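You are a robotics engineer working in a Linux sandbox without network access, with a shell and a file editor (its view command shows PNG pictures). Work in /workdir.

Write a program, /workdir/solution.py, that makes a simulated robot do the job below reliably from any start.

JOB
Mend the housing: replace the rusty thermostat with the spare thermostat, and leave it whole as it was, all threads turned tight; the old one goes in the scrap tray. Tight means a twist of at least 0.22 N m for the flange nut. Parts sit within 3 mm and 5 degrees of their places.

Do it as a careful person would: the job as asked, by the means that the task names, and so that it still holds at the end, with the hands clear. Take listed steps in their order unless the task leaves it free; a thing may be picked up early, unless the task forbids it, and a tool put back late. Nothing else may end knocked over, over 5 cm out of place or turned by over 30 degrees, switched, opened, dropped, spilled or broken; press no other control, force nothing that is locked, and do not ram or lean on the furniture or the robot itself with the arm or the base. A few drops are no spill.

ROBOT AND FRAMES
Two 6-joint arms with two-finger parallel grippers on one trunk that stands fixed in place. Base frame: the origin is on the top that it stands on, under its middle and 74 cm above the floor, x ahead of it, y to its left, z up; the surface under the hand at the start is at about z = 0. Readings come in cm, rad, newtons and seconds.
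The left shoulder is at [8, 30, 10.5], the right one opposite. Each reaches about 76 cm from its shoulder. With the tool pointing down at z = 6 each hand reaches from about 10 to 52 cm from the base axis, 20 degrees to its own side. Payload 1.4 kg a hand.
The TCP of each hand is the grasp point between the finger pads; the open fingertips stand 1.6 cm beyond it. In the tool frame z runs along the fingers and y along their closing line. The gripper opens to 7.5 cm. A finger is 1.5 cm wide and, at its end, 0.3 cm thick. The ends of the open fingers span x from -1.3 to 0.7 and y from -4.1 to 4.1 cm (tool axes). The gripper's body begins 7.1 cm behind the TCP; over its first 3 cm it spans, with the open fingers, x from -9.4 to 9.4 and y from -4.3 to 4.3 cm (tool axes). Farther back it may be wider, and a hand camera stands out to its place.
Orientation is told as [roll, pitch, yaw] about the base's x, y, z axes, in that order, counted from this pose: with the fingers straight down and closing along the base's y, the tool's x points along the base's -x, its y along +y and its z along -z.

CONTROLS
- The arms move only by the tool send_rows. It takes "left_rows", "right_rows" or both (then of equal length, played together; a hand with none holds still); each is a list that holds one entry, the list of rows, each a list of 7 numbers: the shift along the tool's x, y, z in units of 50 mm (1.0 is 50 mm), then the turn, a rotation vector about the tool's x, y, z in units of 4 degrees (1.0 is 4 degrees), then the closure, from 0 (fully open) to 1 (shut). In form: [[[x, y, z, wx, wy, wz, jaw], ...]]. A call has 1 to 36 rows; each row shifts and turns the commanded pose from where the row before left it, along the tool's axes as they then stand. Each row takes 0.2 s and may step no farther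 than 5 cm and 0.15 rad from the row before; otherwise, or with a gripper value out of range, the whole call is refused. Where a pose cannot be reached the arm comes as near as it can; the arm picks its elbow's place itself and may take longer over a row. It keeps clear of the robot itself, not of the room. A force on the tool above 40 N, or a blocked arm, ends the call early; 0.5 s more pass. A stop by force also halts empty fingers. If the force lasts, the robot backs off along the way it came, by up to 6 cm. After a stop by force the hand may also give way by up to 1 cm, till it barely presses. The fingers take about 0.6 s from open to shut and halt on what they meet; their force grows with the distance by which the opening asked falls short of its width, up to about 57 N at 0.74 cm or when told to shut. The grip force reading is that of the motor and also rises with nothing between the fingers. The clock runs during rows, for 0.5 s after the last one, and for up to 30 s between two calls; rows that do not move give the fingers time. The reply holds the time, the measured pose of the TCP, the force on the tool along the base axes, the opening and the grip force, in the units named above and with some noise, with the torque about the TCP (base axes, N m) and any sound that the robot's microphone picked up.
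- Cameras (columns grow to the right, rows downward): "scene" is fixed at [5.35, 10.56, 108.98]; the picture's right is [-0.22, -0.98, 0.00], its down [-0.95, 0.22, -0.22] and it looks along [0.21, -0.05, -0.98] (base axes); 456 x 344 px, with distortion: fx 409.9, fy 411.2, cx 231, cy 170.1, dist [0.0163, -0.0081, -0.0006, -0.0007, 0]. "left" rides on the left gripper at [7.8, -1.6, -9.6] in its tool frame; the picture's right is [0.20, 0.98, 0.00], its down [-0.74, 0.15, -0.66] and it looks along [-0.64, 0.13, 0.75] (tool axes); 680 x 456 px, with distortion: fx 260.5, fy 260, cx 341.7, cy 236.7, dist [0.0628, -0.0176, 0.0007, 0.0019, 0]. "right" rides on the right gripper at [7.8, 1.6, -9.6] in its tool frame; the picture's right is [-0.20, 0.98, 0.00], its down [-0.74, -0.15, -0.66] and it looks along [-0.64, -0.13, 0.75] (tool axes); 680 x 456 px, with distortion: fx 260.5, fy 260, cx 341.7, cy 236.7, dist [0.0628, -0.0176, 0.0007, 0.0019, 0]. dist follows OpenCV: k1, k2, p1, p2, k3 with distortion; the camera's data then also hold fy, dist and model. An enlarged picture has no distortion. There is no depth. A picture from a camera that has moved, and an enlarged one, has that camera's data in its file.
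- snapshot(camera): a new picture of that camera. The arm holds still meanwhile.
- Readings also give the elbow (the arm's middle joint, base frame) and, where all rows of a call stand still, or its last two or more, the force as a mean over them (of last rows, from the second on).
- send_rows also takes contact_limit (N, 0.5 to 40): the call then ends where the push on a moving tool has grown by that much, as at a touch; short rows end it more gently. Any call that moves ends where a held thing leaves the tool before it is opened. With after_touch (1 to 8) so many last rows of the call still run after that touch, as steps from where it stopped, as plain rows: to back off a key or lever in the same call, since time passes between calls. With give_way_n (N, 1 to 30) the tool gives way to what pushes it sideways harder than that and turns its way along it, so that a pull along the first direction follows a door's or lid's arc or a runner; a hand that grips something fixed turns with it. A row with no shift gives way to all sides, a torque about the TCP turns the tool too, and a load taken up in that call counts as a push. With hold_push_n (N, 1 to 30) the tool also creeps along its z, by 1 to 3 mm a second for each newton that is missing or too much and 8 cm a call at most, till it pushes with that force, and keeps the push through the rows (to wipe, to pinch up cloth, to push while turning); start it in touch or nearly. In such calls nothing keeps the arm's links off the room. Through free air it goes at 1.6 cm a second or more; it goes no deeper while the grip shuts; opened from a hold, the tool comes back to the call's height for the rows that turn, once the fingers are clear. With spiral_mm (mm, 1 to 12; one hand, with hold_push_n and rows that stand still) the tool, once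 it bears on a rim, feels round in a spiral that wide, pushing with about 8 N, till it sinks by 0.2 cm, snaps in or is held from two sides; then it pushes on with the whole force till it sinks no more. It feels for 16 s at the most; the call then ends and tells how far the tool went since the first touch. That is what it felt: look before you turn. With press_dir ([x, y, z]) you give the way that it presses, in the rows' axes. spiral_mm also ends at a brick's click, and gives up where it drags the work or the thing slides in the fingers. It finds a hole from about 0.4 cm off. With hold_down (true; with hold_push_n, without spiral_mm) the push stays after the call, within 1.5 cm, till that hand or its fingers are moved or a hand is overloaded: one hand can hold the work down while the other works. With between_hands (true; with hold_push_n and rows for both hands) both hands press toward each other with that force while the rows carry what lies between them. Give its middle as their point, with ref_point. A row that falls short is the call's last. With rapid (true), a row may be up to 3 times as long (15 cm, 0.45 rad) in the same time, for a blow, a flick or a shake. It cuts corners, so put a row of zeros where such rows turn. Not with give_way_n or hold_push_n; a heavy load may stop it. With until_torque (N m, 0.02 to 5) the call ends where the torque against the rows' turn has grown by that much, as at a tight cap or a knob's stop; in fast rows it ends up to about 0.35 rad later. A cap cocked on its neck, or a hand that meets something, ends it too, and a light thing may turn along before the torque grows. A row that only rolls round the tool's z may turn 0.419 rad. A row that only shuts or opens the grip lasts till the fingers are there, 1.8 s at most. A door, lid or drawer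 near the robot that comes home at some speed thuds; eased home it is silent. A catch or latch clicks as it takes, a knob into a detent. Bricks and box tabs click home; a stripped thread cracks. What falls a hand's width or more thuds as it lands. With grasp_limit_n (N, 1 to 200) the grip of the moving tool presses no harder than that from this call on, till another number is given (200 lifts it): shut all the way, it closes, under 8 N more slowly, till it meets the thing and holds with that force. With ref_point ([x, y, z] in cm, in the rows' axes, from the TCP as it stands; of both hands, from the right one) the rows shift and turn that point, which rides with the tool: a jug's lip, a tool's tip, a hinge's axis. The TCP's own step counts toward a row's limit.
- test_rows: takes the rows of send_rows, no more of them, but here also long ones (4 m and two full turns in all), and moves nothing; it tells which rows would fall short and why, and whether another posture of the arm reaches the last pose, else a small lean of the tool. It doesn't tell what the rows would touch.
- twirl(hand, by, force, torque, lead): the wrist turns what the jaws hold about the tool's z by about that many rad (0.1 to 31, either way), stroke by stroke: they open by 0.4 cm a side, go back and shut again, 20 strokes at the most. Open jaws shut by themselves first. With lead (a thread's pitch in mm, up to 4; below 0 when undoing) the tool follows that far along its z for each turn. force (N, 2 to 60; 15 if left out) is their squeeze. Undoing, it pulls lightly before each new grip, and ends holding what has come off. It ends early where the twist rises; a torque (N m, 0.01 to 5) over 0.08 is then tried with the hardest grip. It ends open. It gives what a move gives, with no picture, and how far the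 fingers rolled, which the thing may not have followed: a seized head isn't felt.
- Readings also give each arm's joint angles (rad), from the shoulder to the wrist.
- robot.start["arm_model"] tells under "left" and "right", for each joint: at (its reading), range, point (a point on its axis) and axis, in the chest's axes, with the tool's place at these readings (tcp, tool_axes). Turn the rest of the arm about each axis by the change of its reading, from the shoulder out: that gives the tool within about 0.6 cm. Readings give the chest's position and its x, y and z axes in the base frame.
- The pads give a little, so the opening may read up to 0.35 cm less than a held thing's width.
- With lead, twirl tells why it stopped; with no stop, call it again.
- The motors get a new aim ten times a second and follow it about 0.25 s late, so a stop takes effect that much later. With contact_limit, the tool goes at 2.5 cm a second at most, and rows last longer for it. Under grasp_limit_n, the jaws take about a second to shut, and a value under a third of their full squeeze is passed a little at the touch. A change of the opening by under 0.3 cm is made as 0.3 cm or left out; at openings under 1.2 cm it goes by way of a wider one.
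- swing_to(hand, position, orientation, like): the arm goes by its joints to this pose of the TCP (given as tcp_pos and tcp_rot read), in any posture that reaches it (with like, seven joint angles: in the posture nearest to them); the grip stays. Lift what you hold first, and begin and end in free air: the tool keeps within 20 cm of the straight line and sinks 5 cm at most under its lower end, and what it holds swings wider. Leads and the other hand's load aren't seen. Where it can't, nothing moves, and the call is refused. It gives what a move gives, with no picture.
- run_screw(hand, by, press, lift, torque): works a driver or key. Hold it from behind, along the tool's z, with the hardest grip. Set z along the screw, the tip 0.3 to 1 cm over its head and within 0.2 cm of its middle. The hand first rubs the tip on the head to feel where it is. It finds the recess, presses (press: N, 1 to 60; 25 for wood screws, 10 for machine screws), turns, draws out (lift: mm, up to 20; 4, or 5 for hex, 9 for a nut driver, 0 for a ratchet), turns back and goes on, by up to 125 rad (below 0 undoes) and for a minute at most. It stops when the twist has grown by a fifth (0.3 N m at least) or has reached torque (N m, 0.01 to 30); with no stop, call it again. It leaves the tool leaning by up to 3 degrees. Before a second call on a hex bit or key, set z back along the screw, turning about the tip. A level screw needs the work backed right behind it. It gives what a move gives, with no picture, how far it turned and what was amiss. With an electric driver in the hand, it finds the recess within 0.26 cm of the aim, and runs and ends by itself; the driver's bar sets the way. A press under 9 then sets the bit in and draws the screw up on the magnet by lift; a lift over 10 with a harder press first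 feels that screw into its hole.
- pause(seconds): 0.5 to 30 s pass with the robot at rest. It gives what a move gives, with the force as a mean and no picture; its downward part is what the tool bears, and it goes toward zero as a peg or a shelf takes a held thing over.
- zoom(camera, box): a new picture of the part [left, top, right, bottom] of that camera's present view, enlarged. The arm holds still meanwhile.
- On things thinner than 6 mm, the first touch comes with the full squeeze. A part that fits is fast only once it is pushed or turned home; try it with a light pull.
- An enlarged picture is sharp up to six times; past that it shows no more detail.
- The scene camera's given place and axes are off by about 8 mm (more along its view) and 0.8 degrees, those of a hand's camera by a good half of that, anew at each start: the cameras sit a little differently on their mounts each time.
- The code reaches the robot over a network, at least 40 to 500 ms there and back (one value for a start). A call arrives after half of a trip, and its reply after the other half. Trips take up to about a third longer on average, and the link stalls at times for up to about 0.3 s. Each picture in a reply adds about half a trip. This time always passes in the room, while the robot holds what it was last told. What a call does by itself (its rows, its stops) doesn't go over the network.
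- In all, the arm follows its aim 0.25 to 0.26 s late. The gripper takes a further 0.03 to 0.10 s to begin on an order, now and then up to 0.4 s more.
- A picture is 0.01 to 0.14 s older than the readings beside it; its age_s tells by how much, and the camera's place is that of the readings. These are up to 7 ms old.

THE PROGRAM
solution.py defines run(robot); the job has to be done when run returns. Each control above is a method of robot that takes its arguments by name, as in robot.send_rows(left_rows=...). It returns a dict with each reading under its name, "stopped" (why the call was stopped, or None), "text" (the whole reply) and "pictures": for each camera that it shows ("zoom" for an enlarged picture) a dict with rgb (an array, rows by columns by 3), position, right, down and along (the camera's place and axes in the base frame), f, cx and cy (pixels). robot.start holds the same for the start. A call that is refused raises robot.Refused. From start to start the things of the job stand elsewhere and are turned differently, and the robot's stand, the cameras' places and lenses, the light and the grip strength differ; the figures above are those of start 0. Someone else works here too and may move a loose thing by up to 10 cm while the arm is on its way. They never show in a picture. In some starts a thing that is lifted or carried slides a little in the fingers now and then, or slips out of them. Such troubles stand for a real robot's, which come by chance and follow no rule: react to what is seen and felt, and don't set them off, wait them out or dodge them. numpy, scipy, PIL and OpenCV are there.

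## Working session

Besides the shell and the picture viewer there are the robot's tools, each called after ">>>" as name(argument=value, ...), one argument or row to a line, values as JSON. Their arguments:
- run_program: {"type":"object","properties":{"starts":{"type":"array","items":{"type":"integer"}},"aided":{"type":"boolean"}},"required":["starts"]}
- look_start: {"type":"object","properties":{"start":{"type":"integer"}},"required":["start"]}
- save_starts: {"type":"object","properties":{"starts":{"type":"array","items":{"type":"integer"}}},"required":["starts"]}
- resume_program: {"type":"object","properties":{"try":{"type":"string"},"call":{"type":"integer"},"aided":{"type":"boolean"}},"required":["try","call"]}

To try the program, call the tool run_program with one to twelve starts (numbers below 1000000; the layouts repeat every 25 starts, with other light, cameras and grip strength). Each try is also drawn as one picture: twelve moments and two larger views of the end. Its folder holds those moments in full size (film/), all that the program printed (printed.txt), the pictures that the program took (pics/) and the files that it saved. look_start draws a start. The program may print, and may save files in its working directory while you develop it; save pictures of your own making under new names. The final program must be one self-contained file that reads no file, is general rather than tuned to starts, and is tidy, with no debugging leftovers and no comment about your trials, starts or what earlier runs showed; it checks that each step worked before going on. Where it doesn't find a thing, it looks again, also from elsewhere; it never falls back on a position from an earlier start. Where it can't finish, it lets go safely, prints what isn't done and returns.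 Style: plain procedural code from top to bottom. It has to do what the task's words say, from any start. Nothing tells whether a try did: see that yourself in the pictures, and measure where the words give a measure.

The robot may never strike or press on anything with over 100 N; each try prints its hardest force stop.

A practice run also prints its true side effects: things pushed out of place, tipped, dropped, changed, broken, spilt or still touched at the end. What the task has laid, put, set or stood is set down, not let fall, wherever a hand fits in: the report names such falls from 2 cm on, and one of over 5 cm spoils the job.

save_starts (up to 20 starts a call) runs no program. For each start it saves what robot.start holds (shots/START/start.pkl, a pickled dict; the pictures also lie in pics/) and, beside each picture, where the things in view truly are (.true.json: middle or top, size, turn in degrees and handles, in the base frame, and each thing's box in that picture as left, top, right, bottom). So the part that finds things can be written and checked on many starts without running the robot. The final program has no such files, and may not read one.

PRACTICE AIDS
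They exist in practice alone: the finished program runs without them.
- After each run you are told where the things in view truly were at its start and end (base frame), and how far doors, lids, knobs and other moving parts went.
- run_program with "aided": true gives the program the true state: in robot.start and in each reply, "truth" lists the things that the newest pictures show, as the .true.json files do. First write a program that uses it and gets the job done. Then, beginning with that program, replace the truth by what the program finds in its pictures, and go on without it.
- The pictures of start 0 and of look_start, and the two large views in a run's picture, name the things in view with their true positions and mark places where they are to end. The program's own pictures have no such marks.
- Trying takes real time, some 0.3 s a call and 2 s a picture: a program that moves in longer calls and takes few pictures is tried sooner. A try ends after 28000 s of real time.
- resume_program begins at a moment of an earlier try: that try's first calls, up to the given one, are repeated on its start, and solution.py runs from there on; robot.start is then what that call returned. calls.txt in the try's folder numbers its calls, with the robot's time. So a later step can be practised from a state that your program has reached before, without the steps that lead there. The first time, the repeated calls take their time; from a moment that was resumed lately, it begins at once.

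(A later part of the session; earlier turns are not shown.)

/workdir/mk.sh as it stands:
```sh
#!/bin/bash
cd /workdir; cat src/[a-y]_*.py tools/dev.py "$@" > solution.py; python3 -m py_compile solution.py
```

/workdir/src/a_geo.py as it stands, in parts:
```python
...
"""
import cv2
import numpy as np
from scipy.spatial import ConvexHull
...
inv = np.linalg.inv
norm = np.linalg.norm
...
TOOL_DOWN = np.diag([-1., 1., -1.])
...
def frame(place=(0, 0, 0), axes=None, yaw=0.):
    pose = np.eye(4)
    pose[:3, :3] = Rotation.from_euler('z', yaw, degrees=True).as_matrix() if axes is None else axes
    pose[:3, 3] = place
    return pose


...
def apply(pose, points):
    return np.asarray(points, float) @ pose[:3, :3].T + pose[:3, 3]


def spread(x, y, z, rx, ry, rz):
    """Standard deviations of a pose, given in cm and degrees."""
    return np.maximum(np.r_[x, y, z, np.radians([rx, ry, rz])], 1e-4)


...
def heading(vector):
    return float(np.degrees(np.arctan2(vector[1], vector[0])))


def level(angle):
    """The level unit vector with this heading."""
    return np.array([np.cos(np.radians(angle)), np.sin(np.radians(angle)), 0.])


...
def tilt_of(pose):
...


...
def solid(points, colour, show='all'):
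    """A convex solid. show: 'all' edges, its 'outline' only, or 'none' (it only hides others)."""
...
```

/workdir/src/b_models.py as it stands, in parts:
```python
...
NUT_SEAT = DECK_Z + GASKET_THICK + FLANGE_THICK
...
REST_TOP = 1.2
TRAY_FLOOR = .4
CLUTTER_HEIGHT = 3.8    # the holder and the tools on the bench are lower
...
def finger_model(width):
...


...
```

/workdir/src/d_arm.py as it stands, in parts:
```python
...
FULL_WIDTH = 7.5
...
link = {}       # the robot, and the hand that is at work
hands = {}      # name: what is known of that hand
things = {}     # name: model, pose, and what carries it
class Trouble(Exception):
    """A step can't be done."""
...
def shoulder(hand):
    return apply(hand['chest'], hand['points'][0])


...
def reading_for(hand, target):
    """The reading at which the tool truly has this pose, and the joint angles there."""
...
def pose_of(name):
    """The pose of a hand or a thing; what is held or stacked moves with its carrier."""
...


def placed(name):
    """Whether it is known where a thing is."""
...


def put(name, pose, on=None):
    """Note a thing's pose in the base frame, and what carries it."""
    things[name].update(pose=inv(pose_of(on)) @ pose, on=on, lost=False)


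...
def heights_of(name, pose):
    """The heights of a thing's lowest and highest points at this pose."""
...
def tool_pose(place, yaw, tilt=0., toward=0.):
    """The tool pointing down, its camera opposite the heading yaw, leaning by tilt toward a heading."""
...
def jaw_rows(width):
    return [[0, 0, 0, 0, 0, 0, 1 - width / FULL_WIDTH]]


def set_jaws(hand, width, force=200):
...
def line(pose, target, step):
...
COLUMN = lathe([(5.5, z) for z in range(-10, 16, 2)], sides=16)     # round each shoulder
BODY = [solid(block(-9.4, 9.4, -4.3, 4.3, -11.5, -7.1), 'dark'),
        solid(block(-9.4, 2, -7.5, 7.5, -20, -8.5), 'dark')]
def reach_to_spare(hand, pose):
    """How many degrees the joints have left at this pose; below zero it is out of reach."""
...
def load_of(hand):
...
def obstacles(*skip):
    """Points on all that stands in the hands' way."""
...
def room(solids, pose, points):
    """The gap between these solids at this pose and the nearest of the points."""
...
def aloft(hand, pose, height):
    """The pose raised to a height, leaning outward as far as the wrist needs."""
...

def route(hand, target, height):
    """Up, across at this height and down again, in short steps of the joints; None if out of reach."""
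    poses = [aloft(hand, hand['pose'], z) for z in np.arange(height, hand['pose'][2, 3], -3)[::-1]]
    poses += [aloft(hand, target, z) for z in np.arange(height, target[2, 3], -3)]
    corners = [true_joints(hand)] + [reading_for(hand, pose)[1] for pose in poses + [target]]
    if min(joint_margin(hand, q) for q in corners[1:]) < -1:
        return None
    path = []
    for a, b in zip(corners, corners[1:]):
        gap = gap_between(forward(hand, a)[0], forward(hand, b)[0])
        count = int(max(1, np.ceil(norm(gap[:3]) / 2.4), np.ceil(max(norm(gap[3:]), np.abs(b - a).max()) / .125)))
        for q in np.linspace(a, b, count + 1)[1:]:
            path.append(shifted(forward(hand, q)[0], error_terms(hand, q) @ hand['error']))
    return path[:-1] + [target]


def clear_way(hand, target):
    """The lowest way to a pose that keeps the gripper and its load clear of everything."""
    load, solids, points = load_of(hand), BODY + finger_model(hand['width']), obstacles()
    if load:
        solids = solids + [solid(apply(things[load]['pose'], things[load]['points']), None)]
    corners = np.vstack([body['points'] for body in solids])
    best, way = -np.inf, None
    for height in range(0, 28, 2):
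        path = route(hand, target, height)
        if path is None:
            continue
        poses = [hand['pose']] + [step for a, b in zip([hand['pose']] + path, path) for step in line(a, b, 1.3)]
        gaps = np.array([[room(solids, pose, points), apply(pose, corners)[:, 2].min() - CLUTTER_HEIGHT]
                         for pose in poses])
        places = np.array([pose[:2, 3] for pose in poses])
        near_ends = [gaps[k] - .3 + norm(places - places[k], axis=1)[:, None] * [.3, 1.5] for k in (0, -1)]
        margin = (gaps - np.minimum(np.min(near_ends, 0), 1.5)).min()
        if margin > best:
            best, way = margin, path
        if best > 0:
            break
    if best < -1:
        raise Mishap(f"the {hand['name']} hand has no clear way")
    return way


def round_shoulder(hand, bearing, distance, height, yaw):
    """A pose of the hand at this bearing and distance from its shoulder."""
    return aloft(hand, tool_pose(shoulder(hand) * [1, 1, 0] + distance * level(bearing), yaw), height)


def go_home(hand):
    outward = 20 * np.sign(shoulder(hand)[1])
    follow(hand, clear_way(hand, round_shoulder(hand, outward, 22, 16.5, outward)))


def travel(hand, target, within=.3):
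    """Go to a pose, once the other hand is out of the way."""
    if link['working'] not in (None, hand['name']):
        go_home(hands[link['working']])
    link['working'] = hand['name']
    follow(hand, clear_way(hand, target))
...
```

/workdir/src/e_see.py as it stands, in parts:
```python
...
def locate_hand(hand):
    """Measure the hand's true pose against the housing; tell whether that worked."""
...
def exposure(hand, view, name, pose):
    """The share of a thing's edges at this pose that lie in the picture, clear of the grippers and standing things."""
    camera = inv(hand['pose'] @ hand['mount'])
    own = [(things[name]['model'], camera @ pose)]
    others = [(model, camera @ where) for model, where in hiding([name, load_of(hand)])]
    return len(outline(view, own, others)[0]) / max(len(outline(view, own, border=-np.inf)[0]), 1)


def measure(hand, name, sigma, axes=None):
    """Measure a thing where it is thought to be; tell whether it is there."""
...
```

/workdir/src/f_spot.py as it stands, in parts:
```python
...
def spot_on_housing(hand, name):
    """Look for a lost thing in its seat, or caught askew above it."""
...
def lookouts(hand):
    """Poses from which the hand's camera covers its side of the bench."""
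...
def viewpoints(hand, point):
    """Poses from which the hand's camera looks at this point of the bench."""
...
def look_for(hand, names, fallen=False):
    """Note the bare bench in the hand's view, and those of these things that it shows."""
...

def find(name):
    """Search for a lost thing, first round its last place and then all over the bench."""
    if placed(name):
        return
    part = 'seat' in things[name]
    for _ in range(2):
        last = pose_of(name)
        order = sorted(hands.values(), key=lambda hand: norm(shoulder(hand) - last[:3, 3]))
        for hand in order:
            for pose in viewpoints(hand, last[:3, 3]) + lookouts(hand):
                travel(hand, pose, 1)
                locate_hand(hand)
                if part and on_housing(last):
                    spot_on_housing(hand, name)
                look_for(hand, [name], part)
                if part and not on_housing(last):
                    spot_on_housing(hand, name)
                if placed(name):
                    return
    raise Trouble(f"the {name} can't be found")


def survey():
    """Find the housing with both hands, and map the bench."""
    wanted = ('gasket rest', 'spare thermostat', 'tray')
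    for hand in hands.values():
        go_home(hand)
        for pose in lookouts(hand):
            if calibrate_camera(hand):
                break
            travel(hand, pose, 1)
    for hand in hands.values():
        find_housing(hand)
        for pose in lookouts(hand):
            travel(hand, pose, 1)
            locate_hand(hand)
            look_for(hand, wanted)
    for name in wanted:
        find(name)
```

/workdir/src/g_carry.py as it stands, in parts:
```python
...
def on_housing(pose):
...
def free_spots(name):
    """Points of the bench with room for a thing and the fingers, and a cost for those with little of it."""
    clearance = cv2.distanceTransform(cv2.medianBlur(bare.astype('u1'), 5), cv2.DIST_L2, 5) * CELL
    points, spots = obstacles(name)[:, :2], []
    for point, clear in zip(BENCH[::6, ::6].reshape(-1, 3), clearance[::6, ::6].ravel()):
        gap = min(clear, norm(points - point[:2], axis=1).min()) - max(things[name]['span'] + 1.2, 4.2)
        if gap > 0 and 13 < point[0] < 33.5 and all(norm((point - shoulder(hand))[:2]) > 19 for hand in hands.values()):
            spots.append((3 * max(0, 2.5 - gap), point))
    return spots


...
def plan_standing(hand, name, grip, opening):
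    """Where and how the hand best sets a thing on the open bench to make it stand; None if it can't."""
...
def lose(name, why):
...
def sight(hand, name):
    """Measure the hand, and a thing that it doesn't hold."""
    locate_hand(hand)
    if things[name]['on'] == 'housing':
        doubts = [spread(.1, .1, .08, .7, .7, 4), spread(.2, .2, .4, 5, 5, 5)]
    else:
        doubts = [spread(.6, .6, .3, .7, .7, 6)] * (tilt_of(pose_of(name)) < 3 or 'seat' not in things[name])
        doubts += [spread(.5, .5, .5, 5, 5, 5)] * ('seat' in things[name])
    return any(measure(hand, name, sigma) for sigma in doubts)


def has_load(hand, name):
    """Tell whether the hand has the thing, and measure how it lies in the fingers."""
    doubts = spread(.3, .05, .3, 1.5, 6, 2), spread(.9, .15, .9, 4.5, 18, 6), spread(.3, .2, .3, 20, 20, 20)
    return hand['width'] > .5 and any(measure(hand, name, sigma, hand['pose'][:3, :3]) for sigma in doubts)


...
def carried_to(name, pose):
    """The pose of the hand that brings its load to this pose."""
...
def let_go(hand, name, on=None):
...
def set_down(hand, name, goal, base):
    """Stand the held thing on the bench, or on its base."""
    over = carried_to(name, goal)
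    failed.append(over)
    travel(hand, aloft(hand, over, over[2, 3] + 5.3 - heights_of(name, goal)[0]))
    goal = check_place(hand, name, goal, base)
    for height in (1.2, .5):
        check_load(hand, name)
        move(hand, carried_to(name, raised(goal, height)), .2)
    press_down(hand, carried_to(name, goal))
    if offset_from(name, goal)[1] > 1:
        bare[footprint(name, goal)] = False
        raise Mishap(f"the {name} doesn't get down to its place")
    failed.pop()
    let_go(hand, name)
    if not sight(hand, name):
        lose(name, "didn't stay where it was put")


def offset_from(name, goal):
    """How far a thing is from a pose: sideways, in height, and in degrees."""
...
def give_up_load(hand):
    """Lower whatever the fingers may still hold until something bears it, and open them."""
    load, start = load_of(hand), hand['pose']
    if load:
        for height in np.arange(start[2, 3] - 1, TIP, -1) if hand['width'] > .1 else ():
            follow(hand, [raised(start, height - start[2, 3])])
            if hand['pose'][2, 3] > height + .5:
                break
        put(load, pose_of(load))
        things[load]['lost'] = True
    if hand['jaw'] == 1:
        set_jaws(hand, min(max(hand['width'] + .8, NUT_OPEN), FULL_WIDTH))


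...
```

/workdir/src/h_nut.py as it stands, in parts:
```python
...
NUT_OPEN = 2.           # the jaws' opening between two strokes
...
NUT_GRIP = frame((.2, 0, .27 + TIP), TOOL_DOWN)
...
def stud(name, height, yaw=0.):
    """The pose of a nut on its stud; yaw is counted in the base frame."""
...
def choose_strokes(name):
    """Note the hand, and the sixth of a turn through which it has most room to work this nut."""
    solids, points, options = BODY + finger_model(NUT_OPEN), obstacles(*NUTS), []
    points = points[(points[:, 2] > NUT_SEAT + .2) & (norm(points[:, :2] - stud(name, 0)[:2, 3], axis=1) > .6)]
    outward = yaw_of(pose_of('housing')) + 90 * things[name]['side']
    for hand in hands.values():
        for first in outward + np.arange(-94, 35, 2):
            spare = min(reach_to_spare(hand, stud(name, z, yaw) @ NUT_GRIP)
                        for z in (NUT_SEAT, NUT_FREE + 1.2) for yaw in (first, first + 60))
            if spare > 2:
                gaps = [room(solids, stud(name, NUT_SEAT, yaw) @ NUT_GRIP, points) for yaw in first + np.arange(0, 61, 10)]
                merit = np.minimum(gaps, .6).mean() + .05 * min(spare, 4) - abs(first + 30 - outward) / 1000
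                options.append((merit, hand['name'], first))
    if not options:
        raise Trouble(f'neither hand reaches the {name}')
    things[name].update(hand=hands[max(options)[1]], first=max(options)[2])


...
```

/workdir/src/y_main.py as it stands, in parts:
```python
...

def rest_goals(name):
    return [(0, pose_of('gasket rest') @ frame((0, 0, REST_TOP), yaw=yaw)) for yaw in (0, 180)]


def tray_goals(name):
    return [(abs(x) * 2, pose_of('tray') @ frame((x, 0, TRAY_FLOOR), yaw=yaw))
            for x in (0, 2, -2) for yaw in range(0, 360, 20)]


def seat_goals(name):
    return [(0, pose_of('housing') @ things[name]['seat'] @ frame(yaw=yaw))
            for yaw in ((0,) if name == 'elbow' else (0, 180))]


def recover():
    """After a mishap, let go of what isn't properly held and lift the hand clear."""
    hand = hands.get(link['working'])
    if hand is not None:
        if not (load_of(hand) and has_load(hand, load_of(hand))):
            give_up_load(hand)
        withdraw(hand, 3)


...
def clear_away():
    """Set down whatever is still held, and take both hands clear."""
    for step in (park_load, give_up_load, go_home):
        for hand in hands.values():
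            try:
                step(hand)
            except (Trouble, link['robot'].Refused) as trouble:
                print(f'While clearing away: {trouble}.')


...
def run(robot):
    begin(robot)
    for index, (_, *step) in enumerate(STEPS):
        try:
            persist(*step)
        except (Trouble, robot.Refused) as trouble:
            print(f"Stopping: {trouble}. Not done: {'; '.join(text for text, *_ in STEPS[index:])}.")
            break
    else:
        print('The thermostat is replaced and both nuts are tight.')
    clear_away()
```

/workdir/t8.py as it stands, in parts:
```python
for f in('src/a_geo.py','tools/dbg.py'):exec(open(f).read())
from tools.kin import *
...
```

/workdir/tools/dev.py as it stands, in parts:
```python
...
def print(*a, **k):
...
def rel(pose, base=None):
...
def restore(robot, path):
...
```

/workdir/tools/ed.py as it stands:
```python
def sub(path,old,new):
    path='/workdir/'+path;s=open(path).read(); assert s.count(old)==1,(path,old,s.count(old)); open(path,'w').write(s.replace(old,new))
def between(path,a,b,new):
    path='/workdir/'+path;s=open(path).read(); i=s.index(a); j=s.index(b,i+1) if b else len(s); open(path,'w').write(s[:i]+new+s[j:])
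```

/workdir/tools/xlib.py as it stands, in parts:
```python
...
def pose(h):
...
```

```bash
cd /tmp/w; cat > cw.py <<'E'
exec(open('/workdir/tools/off.py').read())
def dbg(hand,target):
    load, solids, points = load_of(hand), BODY + finger_model(hand['width']), obstacles()
    if load: solids = solids + [solid(apply(things[load]['pose'], things[load]['points']), None)]
    corners = np.vstack([body['points'] for body in solids])
    print('q0',np.degrees(hand['q']).round(),'q1',np.degrees(reading_for(hand,target)[1]).round(), 'margin',round(reach_to_spare(hand,target),1), rel(target@frame(axes=TOOL_DOWN)))
    for height in range(0,28,4):
        path=route(hand,target,height)
        if path is None: print(height,None); continue
        poses = [hand['pose']] + [step for a, b in zip([hand['pose']] + path, path) for step in line(a, b, 1.3)]
        gaps = np.array([[room(solids, pose, points), apply(pose, corners)[:, 2].min() - CLUTTER_HEIGHT] for pose in poses])
        places = np.array([pose[:2, 3] for pose in poses])
        near_ends = [gaps[k] - .3 + norm(places - places[k], axis=1)[:, None] * [.3, 1.5] for k in (0, -1)]
        m=(gaps - np.minimum(np.min(near_ends, 0), 1.5)); k=m.min(1).argmin()
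        print(height,m.min(0),k,len(poses),gaps[0],gaps[k],gaps[-1],[round(room([s],poses[k],points),1) for s in solids], round(room(solids,poses[k],COLUMN+shoulder(hand)),1))
print(np.degrees(hands['right']['ranges']).round().T if hands else '')
for c in (1047,1076,1166):
    restore(types.SimpleNamespace(start=None),'/workdir/runs/036_start1012/s%04d.pkl'%c); h=hands['right']; name='elbow'
    if c==1047: print(np.degrees(h['ranges']).round().T)
    goal=plan_standing(h,name,inv(things[name]['pose']),6.6); over=carried_to(name,goal)
    dbg(h,aloft(h, over, over[2, 3] + 5.3 - heights_of(name, goal)[0]))
E
python3 cw.py | cut -c1-200
```

```text
[[-148.  -88.   36.  -88.    2. -118.]
 [ 173.  118.  175.   88.  178.  118.]]
standing right take [-19.46  -4.66   4.49] yaw 134.2 tilt 36.2 ('goal', '[-20.97  -3.57   4.55] yaw 98.1 tilt 57.3', 'tool', '[-19.71  -3.56   6.43] yaw 0.1 tilt 44.0') 0.3s
q0 [ 76.  18. 117.  80.  96. -51.] q1 [ 90. -28. 130.  76. 134.  89.] margin 12.3 [-19.71  -3.56  11.73] yaw 0.1 tilt 44.0
0 [-1.67 -0.05] 15 30 [ 0.98 -2.9 ] [-0.45 -0.33] [1.94 1.5 ] [np.float64(-0.5), np.float64(1.0), 6.0, 6.0, 6.0, 6.0, 6.0] -0.5
4 [-1.67 -0.05] 15 30 [ 0.98 -2.9 ] [-0.45 -0.33] [1.94 1.5 ] [np.float64(-0.5), np.float64(1.0), 6.0, 6.0, 6.0, 6.0, 6.0] -0.5
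8 [-1.99  0.3 ] 18 31 [ 0.98 -2.9 ] [-0.66  0.74] [1.94 1.5 ] [np.float64(-0.7), np.float64(1.4), 6.0, 6.0, 6.0, 6.0, np.float64(5.9)] -0.7
12 [-2.55  0.3 ] 20 32 [ 0.98 -2.9 ] [-1.17  2.47] [1.94 1.5 ] [np.float64(-1.2), np.float64(1.2), 6.0, 6.0, 6.0, 6.0, np.float64(5.3)] -1.2
16 [-1.88  0.3 ] 26 38 [ 0.98 -2.9 ] [-0.69  5.28] [1.94 1.5 ] [np.float64(-0.7), np.float64(2.2), 6.0, 6.0, 6.0, np.float64(5.5), np.float64(5.1)] -0.7
20 None
24 None
standing right take [-19.58  -5.75   4.92] yaw 119.5 tilt 23.3 ('goal', '[-21.17  -3.57   4.78] yaw 97.3 tilt 62.3', 'tool', '[-19.72  -3.56   6.48] yaw 0.1 tilt 44.0') 0.3s
q0 [ 78.   3. 127.  71. 101. -38.] q1 [ 90. -27. 130.  76. 134.  90.] margin 12.2 [-19.72  -3.56  11.78] yaw 0.1 tilt 44.0
0 [-2.35  0.05] 11 20 [ 2.13 -2.86] [-0.85 -0.89] [1.93 1.5 ] [np.float64(-0.8), np.float64(1.1), 6.0, 6.0, 6.0, 6.0, np.float64(5.9)] -0.8
4 [-2.35  0.05] 11 20 [ 2.13 -2.86] [-0.85 -0.89] [1.93 1.5 ] [np.float64(-0.8), np.float64(1.1), 6.0, 6.0, 6.0, 6.0, np.float64(5.9)] -0.8
8 [-2.72  0.3 ] 16 25 [ 2.13 -2.86] [-1.22  0.35] [1.93 1.5 ] [np.float64(-1.2), np.float64(1.4), 6.0, 6.0, 6.0, 6.0, np.float64(5.5)] -1.2
12 [-2.77  0.3 ] 18 30 [ 2.13 -2.86] [-1.27  2.55] [1.93 1.5 ] [np.float64(-1.3), np.float64(1.3), 6.0, 6.0, 6.0, 6.0, np.float64(4.4)] -1.3
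16 [-2.22  0.3 ] 25 37 [ 2.13 -2.86] [-0.72  5.33] [1.93 1.5 ] [np.float64(-0.7), np.float64(2.3), 6.0, 6.0, 6.0, np.float64(5.3), np.float64(5.3)] -0.7
20 None
24 None
standing right take [-16.57 -12.72   3.96] yaw -68.7 tilt 29.3 ('goal', '[-20.61  -0.75   3.17] yaw 155.7 tilt 68.8', 'tool', '[-17.37  -3.11   8.57] yaw 0.1 tilt 44.0') 0.3s
q0 [-10.  -3. 140.  67.  73.  53.] q1 [ 82. -28. 126.  73. 134.  78.] margin 15.2 [-17.37  -3.11  13.87] yaw 0.1 tilt 44.0
0 [-0.03 -5.18] 16 28 [ 1.65 -2.92] [ 1.7  -3.98] [2.38 1.5 ] [np.float64(3.8), np.float64(1.7), 6.0, 6.0, 6.0, np.float64(4.1), np.float64(4.1)] 1.7
4 [-0.04 -5.15] 17 29 [ 1.65 -2.92] [ 1.69 -3.96] [2.38 1.5 ] [np.float64(3.8), np.float64(1.7), 6.0, 6.0, 6.0, np.float64(4.1), np.float64(4.1)] 1.7
8 [-0.23 -3.58] 22 32 [ 1.65 -2.92] [ 1.51 -2.08] [2.38 1.5 ] [np.float64(3.5), np.float64(1.5), 6.0, 6.0, 6.0, np.float64(3.7), np.float64(3.8)] 1.5
12 [-1.13 -2.11] 26 35 [ 1.65 -2.92] [ 1.39 -0.61] [2.38 1.5 ] [np.float64(3.3), np.float64(1.4), 6.0, 6.0, 6.0, np.float64(3.5), np.float64(3.9)] 1.4
16 None
20 None
24 None
```

```bash
cd /workdir && python3 - <<'E'
exec(open('/workdir/tools/ed.py').read())
between('src/d_arm.py',"def route(hand","    corners = [true_joints",
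'''def round_shoulder(hand, bearing, distance, height, yaw):
    """A pose of the hand at this bearing and distance from its shoulder."""
    return aloft(hand, tool_pose(shoulder(hand) * [1, 1, 0] + distance * level(bearing), yaw), height)


def route(hand, target, height, detour):
    """Up, across at this height and down again, in short steps of the joints; None if out of reach.

    On a detour the hand turns pointing down, well away from its shoulder.
    """
    poses = [aloft(hand, hand['pose'], z) for z in np.arange(height, hand['pose'][2, 3], -3)[::-1]]
    for end in (hand['pose'], target) if detour else ():
        poses.append(round_shoulder(hand, heading(end[:3, 3] - shoulder(hand)), 23, 16.5, heading(-end[:3, 0])))
    poses += [aloft(hand, target, z) for z in np.arange(height, target[2, 3], -3)]
''')
sub('src/d_arm.py',"""    for height in range(0, 28, 2):
        path = route(hand, target, height)
""","""    for detour, height in product((False, True), range(0, 28, 2)):
        path = route(hand, target, height, detour)
""")
sub('src/d_arm.py',"        if best > 0:\n            break","        if best > -.5 * detour:\n            break")
s=open('/workdir/src/d_arm.py').read()
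i=s.rindex("def round_shoulder"); j=s.index("def go_home")
open('/workdir/src/d_arm.py','w').write(s[:i]+s[j:])
sub('src/a_geo.py',"import cv2\n","from itertools import product\n\nimport cv2\n")
E
./mk.sh; cd /tmp/w; sed -i 's/    for height in range(0,28,4):/    for dt,height in product((1,),range(0,28,4)):/; s/route(hand,target,height)/route(hand,target,height,dt)/; s/,\[round(room(\[s\].*$/)/' cw.py; python3 cw.py | cut -c1-150 | grep -v "None\|standing"
```

```text
[[-148.  -88.   36.  -88.    2. -118.]
 [ 173.  118.  175.   88.  178.  118.]]
q0 [ 76.  18. 117.  80.  96. -51.] q1 [ 90. -28. 130.  76. 134.  89.] margin 12.3 [-19.71  -3.56  11.73] yaw 0.1 tilt 44.0
0 [ 0.3  -2.07] 4 42 [ 0.98 -2.9 ] [ 2.29 -0.7 ] [1.94 1.5 ]
4 [ 0.3  -2.07] 4 42 [ 0.98 -2.9 ] [ 2.29 -0.7 ] [1.94 1.5 ]
8 [0.19 0.3 ] 3 45 [ 0.98 -2.9 ] [ 0.89 -0.92] [1.94 1.5 ]
12 [0.3 0.3] 0 49 [ 0.98 -2.9 ] [ 0.98 -2.9 ] [1.94 1.5 ]
16 [0.25 0.3 ] 2 56 [ 0.98 -2.9 ] [ 0.92 -0.38] [1.94 1.5 ]
q0 [ 78.   3. 127.  71. 101. -38.] q1 [ 90. -27. 130.  76. 134.  90.] margin 12.2 [-19.72  -3.56  11.78] yaw 0.1 tilt 44.0
0 [ 0.21 -1.71] 4 40 [ 2.13 -2.86] [ 2.25 -0.21] [1.93 1.5 ]
4 [ 0.21 -1.71] 4 40 [ 2.13 -2.86] [ 2.25 -0.21] [1.93 1.5 ]
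8 [0.16 0.3 ] 2 43 [ 2.13 -2.86] [ 1.66 -2.04] [1.93 1.5 ]
12 [0.26 0.3 ] 3 46 [ 2.13 -2.86] [ 1.76 -0.3 ] [1.93 1.5 ]
16 [0.16 0.3 ] 3 54 [ 2.13 -2.86] [ 1.66 -0.04] [1.93 1.5 ]
q0 [-10.  -3. 140.  67.  73.  53.] q1 [ 82. -28. 126.  73. 134.  78.] margin 15.2 [-17.37  -3.11  13.87] yaw 0.1 tilt 44.0
0 [ 0.08 -2.51] 4 32 [ 1.65 -2.92] [ 3.97 -1.01] [2.38 1.5 ]
4 [ 0.09 -2.47] 5 33 [ 1.65 -2.92] [ 3.99 -0.97] [2.38 1.5 ]
8 [0.   0.29] 4 35 [ 1.65 -2.92] [1.36 0.36] [2.38 1.5 ]
12 [-0.79  0.29] 10 40 [ 1.65 -2.92] [0.56 5.11] [2.38 1.5 ]
```

```bash
cd /workdir && cat > x1.py <<'E'
RESUME=[('033_start1019',1148)]; LAST=9
E
./mk.sh x1.py; awk '$1>=1112 && $1<=1175' runs/033_start1019/log.txt | grep -v "loc \|move " | cut -c1-200 | head -30
```

```text
1112 1518   meas elbow True f654 m0.79 [-0.05  0.01  0.  ] [ 0.3  0.5 -0.1] -> [-0.01  0.08  6.92] yaw -0.0 tilt 0.0
1112 1518 CHECK STEP refit_nut ('left nut',)
1112 1518 plan left nut right tool [ 0.54 13.18  1.97] yaw -19.9 tilt 0.9 goal [33.1  -0.48  8.63] 164 True 0.1s
1112 1518 CHECK pick
1118 1538 travel r [ 0.51 13.03  7.23] yaw -20.0 tilt 3.8 F [-5.2 -6.2 -2.9] T [ 0.01 -0.03  0.01] w 2.42
1120 1538   meas left nut True f657 m0.88 [-0.03  0.02  0.03] [0.1 0.2 0. ] -> [ 0.32 13.27  0.12] yaw -19.9 tilt 1.0
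1125 1543   meas left nut True f660 m0.89 [ 0.04 -0.01 -0.05] [ 0.  -0.1  0.1] -> [ 0.36 13.26  0.08] yaw -19.8 tilt 0.9
1128 1545   meas left nut True f663 m0.89 [-0.02  0.    0.04] [-0.  -0.1  0. ] -> [ 0.34 13.26  0.12] yaw -19.8 tilt 0.9
1136 1554   meas left nut True f664 m0.82 [ 0.09  0.18 -0.03] [-0.2  0.7  0.3] -> [ 0.41 13.42  0.95] yaw -19.4 tilt 1.3
1136 1554 pick r [ 0.66 13.32  3.13] yaw -19.8 tilt 1.0 F [2.1 2.4 0.7] T [ 0.03 -0.01  0.01] w 1.2
1136 1554 plan left nut right tool [ 0.66 13.32  3.13] yaw -19.8 tilt 1.0 goal [33.1  -0.48  8.63] 164 True 0.0s
1136 1554 CHECK insert
1137 1558 Trying: DROP left nut [-1.57  7.94 11.5 ] yaw 35.8 tilt 7.3
1138 1559 SOUND heard: thud
1140 1562 Trying again: dropped
1145 1575 travel l [-5.87 13.28 17.2 ] yaw -50.5 tilt 4.8 F [-0.7  1.6 -1.1] T [ 0.01 -0.04  0.03] w 6.44
1148 1575 spot left nut f667-692 (array([29.02,  9.19,  1.19]), 117, 'tilt', 162)
1148 1575 plan left nut None 0.4s
1148 1575 CHECK stand_up left nut [-3.48 14.2   1.19] yaw 113.3 tilt 161.9
1148 1575 standing left take [-3.81 14.86  1.93] yaw -71.2 tilt 28.5 ('goal', '[-17.06  18.52   0.85] yaw 116.5 tilt 94.7', 'tool', '[-16.88  18.15   1.81] yaw -63.5 tilt 40.0') 0.5s
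1148 1575 CHECK pick
1152 1595 travel l [-5.24 17.19  7.22] yaw -71.3 tilt 28.8 F [-1.9  0.2 -0.5] T [ 0.06  0.04 -0.03] w 2.83
1154 1595   meas left nut False f695 m0.30 [0. 0. 0.] [0. 0. 0.] -> [-3.48 14.2   1.19] yaw 113.3 tilt 161.9
1154 1595 Trying again: the left nut isn't where it was
1157 1601 travel l [-6.17 16.87 17.01] yaw -45.8 tilt 4.3 F [ 0.7 -1.2  1.1] T [ 0.03  0.02 -0.01] w 2.83
1160 1601 spot left nut f698-723 (array([29.05,  9.21,  1.15]), 55, 'tilt', 162)
1160 1601 plan left nut None 0.4s
1160 1601 CHECK stand_up left nut [-3.45 14.21  1.15] yaw 51.1 tilt 162.0
1160 1601 standing left take [-3.55 14.86  1.9 ] yaw -83.0 tilt 24.0 ('goal', '[-17.06  18.52   0.84] yaw 34.5 tilt 98.1', 'tool', '[-16.89  18.17   1.76] yaw -63.5 tilt 40.0') 0.5s
1160 1601 CHECK pick
```

>>> resume_program(
  try="033_start1019",
  call=1148,
)

```text
start 1019: the program ran to its end; ended at 2140 s after 331 calls; force stops 0; side effects: none; picture: runs/037_start1019/film.png
truly, at the start (base frame, cm): spare thermostat middle [19.3, 4.7, 2.5], turned 87.0 degrees; green gasket middle [34.0, -6.0, 6.8], turned -90.0 degrees; outlet elbow middle [35.1, -6.0, 10.9], turned -90.0 degrees; flange nut middle [34.0, -1.7, 8.2], turned -90.0 degrees; flange nut middle [34.0, -10.3, 8.2], turned -90.0 degrees; scrap tray middle [31.0, 25.0, 1.1], turned -96.0 degrees; bench spanner middle [43.1, 19.5, 1.4], turned -101.0 degrees; spanner rest middle [43.1, 19.5, 0.6], turned -101.0 degrees; gasket rest middle [26.0, -26.0, 0.6], turned -90.0 degrees; thermostat holder middle [29.0, 12.0, 1.7], turned -90.0 degrees; leaflet middle [62.8, -14.5, 13.3], turned -75.0 degrees
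truly, at the end (base frame, cm): green gasket middle [34.1, -6.1, 6.8], turned -90.0 degrees; outlet elbow middle [35.1, -6.0, 10.9], turned -91.0 degrees; flange nut middle [34.0, -1.7, 8.2], turned 18.0 degrees; scrap tray middle [31.0, 25.0, 1.1], turned -96.0 degrees; gasket rest middle [26.0, -26.0, 0.6], turned -90.0 degrees; bench spanner middle [43.1, 19.5, 1.4], turned -101.0 degrees; spanner rest middle [43.1, 19.5, 0.6], turned -101.0 degrees; thermostat holder middle [28.8, 11.7, 1.7], turned -91.0 degrees; leaflet middle [62.8, -14.5, 13.3], turned -75.0 degrees
1154 t1588 Trying again: the left nut isn't where it was
1187 t1637 Trying again: the fingers don't get round the left nut
1193 t1652 Trying again: the left nut isn't where it was
1477 t2132 The thermostat is replaced and both nuts are tight.
```

```bash
cd /workdir; python3 - <<'E'
import re,glob
for r in sorted(glob.glob('runs/034_*')+glob.glob('runs/025_*')):
    on=False; net=0; a=None; seq=[]
    for l in open(r+'/log.txt'):
        if 'CHECK STEP' in l: on="('gasket'" in l
        m=re.match(r'\s*\d+\s+\d+ (pick|let_go) ([lr]) .*yaw (-?[\d.]+)',l)
        if on and m:
            y=float(m[3]); seq.append('%s%.0f'%(m[2],y))
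            if m[1]=='pick': a=y
            elif a is not None: net+=y-a; a=None
    print(r[-3:],round(net)%360,seq)
E
awk 'length>120{print FILENAME": "FNR": "length}' src/*.py
```

```text
125 359 ['r-0', 'r-0', 'r1', 'r-1']
126 0 ['r-1', 'r1', 'r1', 'r-1']
127 349 ['r12', 'r0', 'r-0', 'r1']
128 2 ['r-1', 'r-0', 'r0', 'r1']
129 1 ['r-0', 'r1', 'r1', 'r0']
130 359 ['r2', 'r0', 'r0', 'r0']
131 0 ['r0', 'r0', 'r1', 'r0']
132 1 ['r-1', 'r-0', 'r-1', 'r-0']
133 0 ['r-1', 'r-0', 'r0', 'r-0']
134 1 ['r-0', 'r-0', 'r-0', 'r1']
135 0 ['r0', 'r-0', 'r-1', 'r0']
136 0 ['r0', 'r0', 'r-0', 'r0']
137 359 ['r1', 'r1', 'r1', 'r0']
138 1 ['r0', 'r-0', 'r-1', 'r1']
139 0 ['r0', 'r0', 'r0', 'r-0', 'r-0', 'r-0']
140 175 ['r-177', 'r0', 'r1', 'r-1']
141 359 ['r0', 'r-0', 'r-1', 'r-1']
142 0 []
143 0 ['r-0', 'r0', 'r0', 'r-0']
144 359 ['r-1', 'r-0', 'r1', 'r-1']
145 1 ['r-1', 'r-1', 'r-0', 'r-0']
146 359 ['r1', 'r-0', 'r-0', 'r-0']
147 0 ['r-0', 'r-1', 'r-1', 'r-1']
148 359 ['r0', 'r-1', 'r-0', 'r-0']
src/h_nut.py: 27: 123
```

```bash
cd /workdir && python3 - <<'E'
exec(open('/workdir/tools/ed.py').read())
between('src/y_main.py',"def rest_goals","def recover",
'''def rest_goals(name):
    """The poses that a thing may take on the gasket's rest, with their costs."""
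    return [(0, pose_of('gasket rest') @ frame((0, 0, REST_TOP), yaw=yaw)) for yaw in (0, 180)]


def tray_goals(name):
    """The poses that a thing may take in the tray, with their costs."""
    return [(abs(x) * 2, pose_of('tray') @ frame((x, 0, TRAY_FLOOR), yaw=yaw))
            for x in (0, 2, -2) for yaw in range(0, 360, 20)]


def seat_goals(name):
    """A part's pose on the housing; if it fits both ways round, the way it was before costs less."""
    pose = pose_of('housing') @ things[name]['seat']
    return [(0, pose)] + [(20, pose @ frame(yaw=180))] * (name != 'elbow')


''')
sub('src/y_main.py',"            except (Trouble, link['robot'].Refused) as trouble:","            except Exception as trouble:")
sub('src/y_main.py',"        except (Trouble, robot.Refused) as trouble:","        except Exception as trouble:        # whatever the cause, the hands still have to let go")
sub('src/d_arm.py',"1 - width / FULL_WIDTH]]","max(1 - width / FULL_WIDTH, 0)]]")
sub('src/g_carry.py',"set_jaws(hand, min(max(hand['width'] + .8, NUT_OPEN), FULL_WIDTH))","set_jaws(hand, max(hand['width'] + .8, NUT_OPEN))")
between('src/g_carry.py',"    if things[name]['on'] == 'housing':\n        doubts","def has_load",
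'''    flat, tilted = spread(.6, .6, .3, .7, .7, 6), spread(.5, .5, .5, 5, 5, 5)
    if things[name]['on'] == 'housing':
        doubts = [spread(.1, .1, .08, .7, .7, 4), spread(.2, .2, .4, 5, 5, 5)]
    elif is_part(name):
        doubts = [flat, tilted] if tilt_of(pose_of(name)) < 3 else [tilted]
    else:
        doubts = [flat]
    return any(measure(hand, name, sigma) for sigma in doubts)


''')
sub('src/d_arm.py','''def put(name, pose, on=None):''','''def is_part(name):
    """Whether a thing belongs on the housing, and so gets carried about."""
    return 'seat' in things[name]


def put(name, pose, on=None):''')
between('src/f_spot.py',"def find(name):","def survey():",
'''def find(name):
    """Search for a lost thing, first round its last place and then all over the bench."""
    for _ in range(2):
        if placed(name):
            return
        last = pose_of(name)
        order = sorted(hands.values(), key=lambda hand: norm(shoulder(hand) - last[:3, 3]))
        tour = [(hand, pose) for hand in order for pose in viewpoints(hand, last[:3, 3]) + lookouts(hand)]
        for hand, pose in tour:
            travel(hand, pose, 1)
            locate_hand(hand)
            if is_part(name) and on_housing(last):
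                spot_on_housing(hand, name)
            look_for(hand, [name], is_part(name))
            if is_part(name) and not on_housing(last):
                spot_on_housing(hand, name)
            if placed(name):
                return
    raise Trouble(f"the {name} can't be found")


''')
sub('src/f_spot.py','''    for _ in range(2):
        if placed(name):
            return
        last''','''    if placed(name):
        return
    for _ in range(2):
        last''')
sub('src/g_carry.py','''    let_go(hand, name)
    if not sight(hand, name):
        lose(name, "didn't stay where it was put")
''','''    let_go(hand, name)
    if not sight(hand, name) or base and offset_from(name, goal)[0] > 2:
        lose(name, "didn't stay where it was put")
''')
sub('src/d_arm.py',"        if best > -.5 * detour:\n            break","        if best > (-.5 if detour else 0):\n            break")
sub('src/d_arm.py','''    """The lowest way to a pose that keeps the gripper and its load clear of everything."""''',
'''    """The lowest way to a pose that keeps the gripper and its load clear of everything.

    It aims at a gap of 1.5 cm, except near its ends, where the hand has to come closer.
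    """''')
sub('src/h_nut.py',"""                gaps = [room(solids, stud(name, NUT_SEAT, yaw) @ NUT_GRIP, points) for yaw in first + np.arange(0, 61, 10)]
""","""                gaps = [room(solids, stud(name, NUT_SEAT, first + turn) @ NUT_GRIP, points)
                        for turn in range(0, 61, 10)]
""")
sub('src/e_see.py','''    """The share of a thing's edges at this pose that lie in the picture, clear of the grippers and standing things."""''',
'''    """The share of a thing's edges at this pose that lie in the picture, clear of grippers and standing things."""''')
sub('src/g_carry.py',"""        if gap > 0 and 13 < point[0] < 33.5 and all(norm((point - shoulder(hand))[:2]) > 19 for hand in hands.values()):
""","""        from_shoulders = min(norm((point - shoulder(hand))[:2]) for hand in hands.values())
        if gap > 0 and 13 < point[0] < 33.5 and from_shoulders > 19:
""")
E
awk 'length>120{print FILENAME": "FNR": "length}' src/*.py; ./mk.sh; cat tools/fakeall.sh; timeout 570 tools/fakeall.sh 2>&1 | tail -30
```

```text
#!/bin/bash
seq 0 24 | OMP_NUM_THREADS=1 OPENBLAS_NUM_THREADS=1 xargs -P2 -I{} sh -c 'python3 tools/fake.py {} 2>&1 | cut -c1-150 | sed "s/^/{}: /"; grep -h "plan.*False" /tmp/fake/{}/log.txt | head -1 | sed "s/^/   {}: /"'
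1: 809 t1234 The thermostat is replaced and both nuts are tight.
0: 808 t1234 The thermostat is replaced and both nuts are tight.
2: 812 t1238 The thermostat is replaced and both nuts are tight.
3: 827 t1261 The thermostat is replaced and both nuts are tight.
   3:  429  636 plan old thermostat right tool [0.   0.   8.72] yaw 90.0 tilt 0.0 goal [19.5  5.5  0. ] 45 False 0.8s
4: 828 t1266 The thermostat is replaced and both nuts are tight.
   4:  429  636 plan old thermostat right tool [ 0.   -0.55  8.86] yaw 90.0 tilt 20.0 goal [18.  14.5  0. ] 90 False 0.6s
5: 804 t1258 The thermostat is replaced and both nuts are tight.
6: 806 t1233 The thermostat is replaced and both nuts are tight.
7: 796 t1238 The thermostat is replaced and both nuts are tight.
8: 809 t1234 The thermostat is replaced and both nuts are tight.
9: 824 t1261 The thermostat is replaced and both nuts are tight.
   9:  428  636 plan old thermostat right tool [0.   0.   8.72] yaw 90.0 tilt 0.0 goal [19.5  1.   0. ] 45 False 0.8s
10: 797 t1227 The thermostat is replaced and both nuts are tight.
11: 809 t1233 The thermostat is replaced and both nuts are tight.
12: 809 t1232 The thermostat is replaced and both nuts are tight.
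13: 825 t1254 The thermostat is replaced and both nuts are tight.
   13:  430  637 plan old thermostat right tool [0.   0.   8.72] yaw 90.0 tilt 0.0 goal [16.5 -0.5  0. ] 45 False 0.7s
14: 810 t1235 The thermostat is replaced and both nuts are tight.
15: 818 t1252 The thermostat is replaced and both nuts are tight.
16: 802 t1234 The thermostat is replaced and both nuts are tight.
17: 804 t1228 The thermostat is replaced and both nuts are tight.
18: 823 t1255 The thermostat is replaced and both nuts are tight.
19: 815 t1248 The thermostat is replaced and both nuts are tight.
20: 803 t1231 The thermostat is replaced and both nuts are tight.
21: 810 t1235 The thermostat is replaced and both nuts are tight.
22: 826 t1256 The thermostat is replaced and both nuts are tight.
23: 800 t1236 The thermostat is replaced and both nuts are tight.
24: 802 t1233 The thermostat is replaced and both nuts are tight.
```

```bash
cd /workdir && cat src/*.py > solution.py && python3 -m py_compile solution.py && cp solution.py keep/v038.py && ls src && wc solution.py && grep -n "open(\|pickle\|/workdir\|print(" solution.py; python3 -m pyflakes solution.py 2>&1 | head
```

```text
a_geo.py
b_models.py
c_fit.py
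d_arm.py
e_see.py
f_spot.py
g_carry.py
h_nut.py
y_main.py
 1970 11216 88863 solution.py
1472:def footprint(name, pose):
1491:    if (taken & footprint(name, goal)).any():
1492:        bare[footprint(name, goal)] = False
1508:        bare[footprint(name, goal)] = False
1927:            print('Trying again:', mishap)
1943:                print(f'While clearing away: {trouble}.')
1966:            print(f"Stopping: {trouble}. Not done: {'; '.join(text for text, *_ in STEPS[index:])}.")
1969:        print('The thermostat is replaced and both nuts are tight.')
python3.13: No module named pyflakes
```

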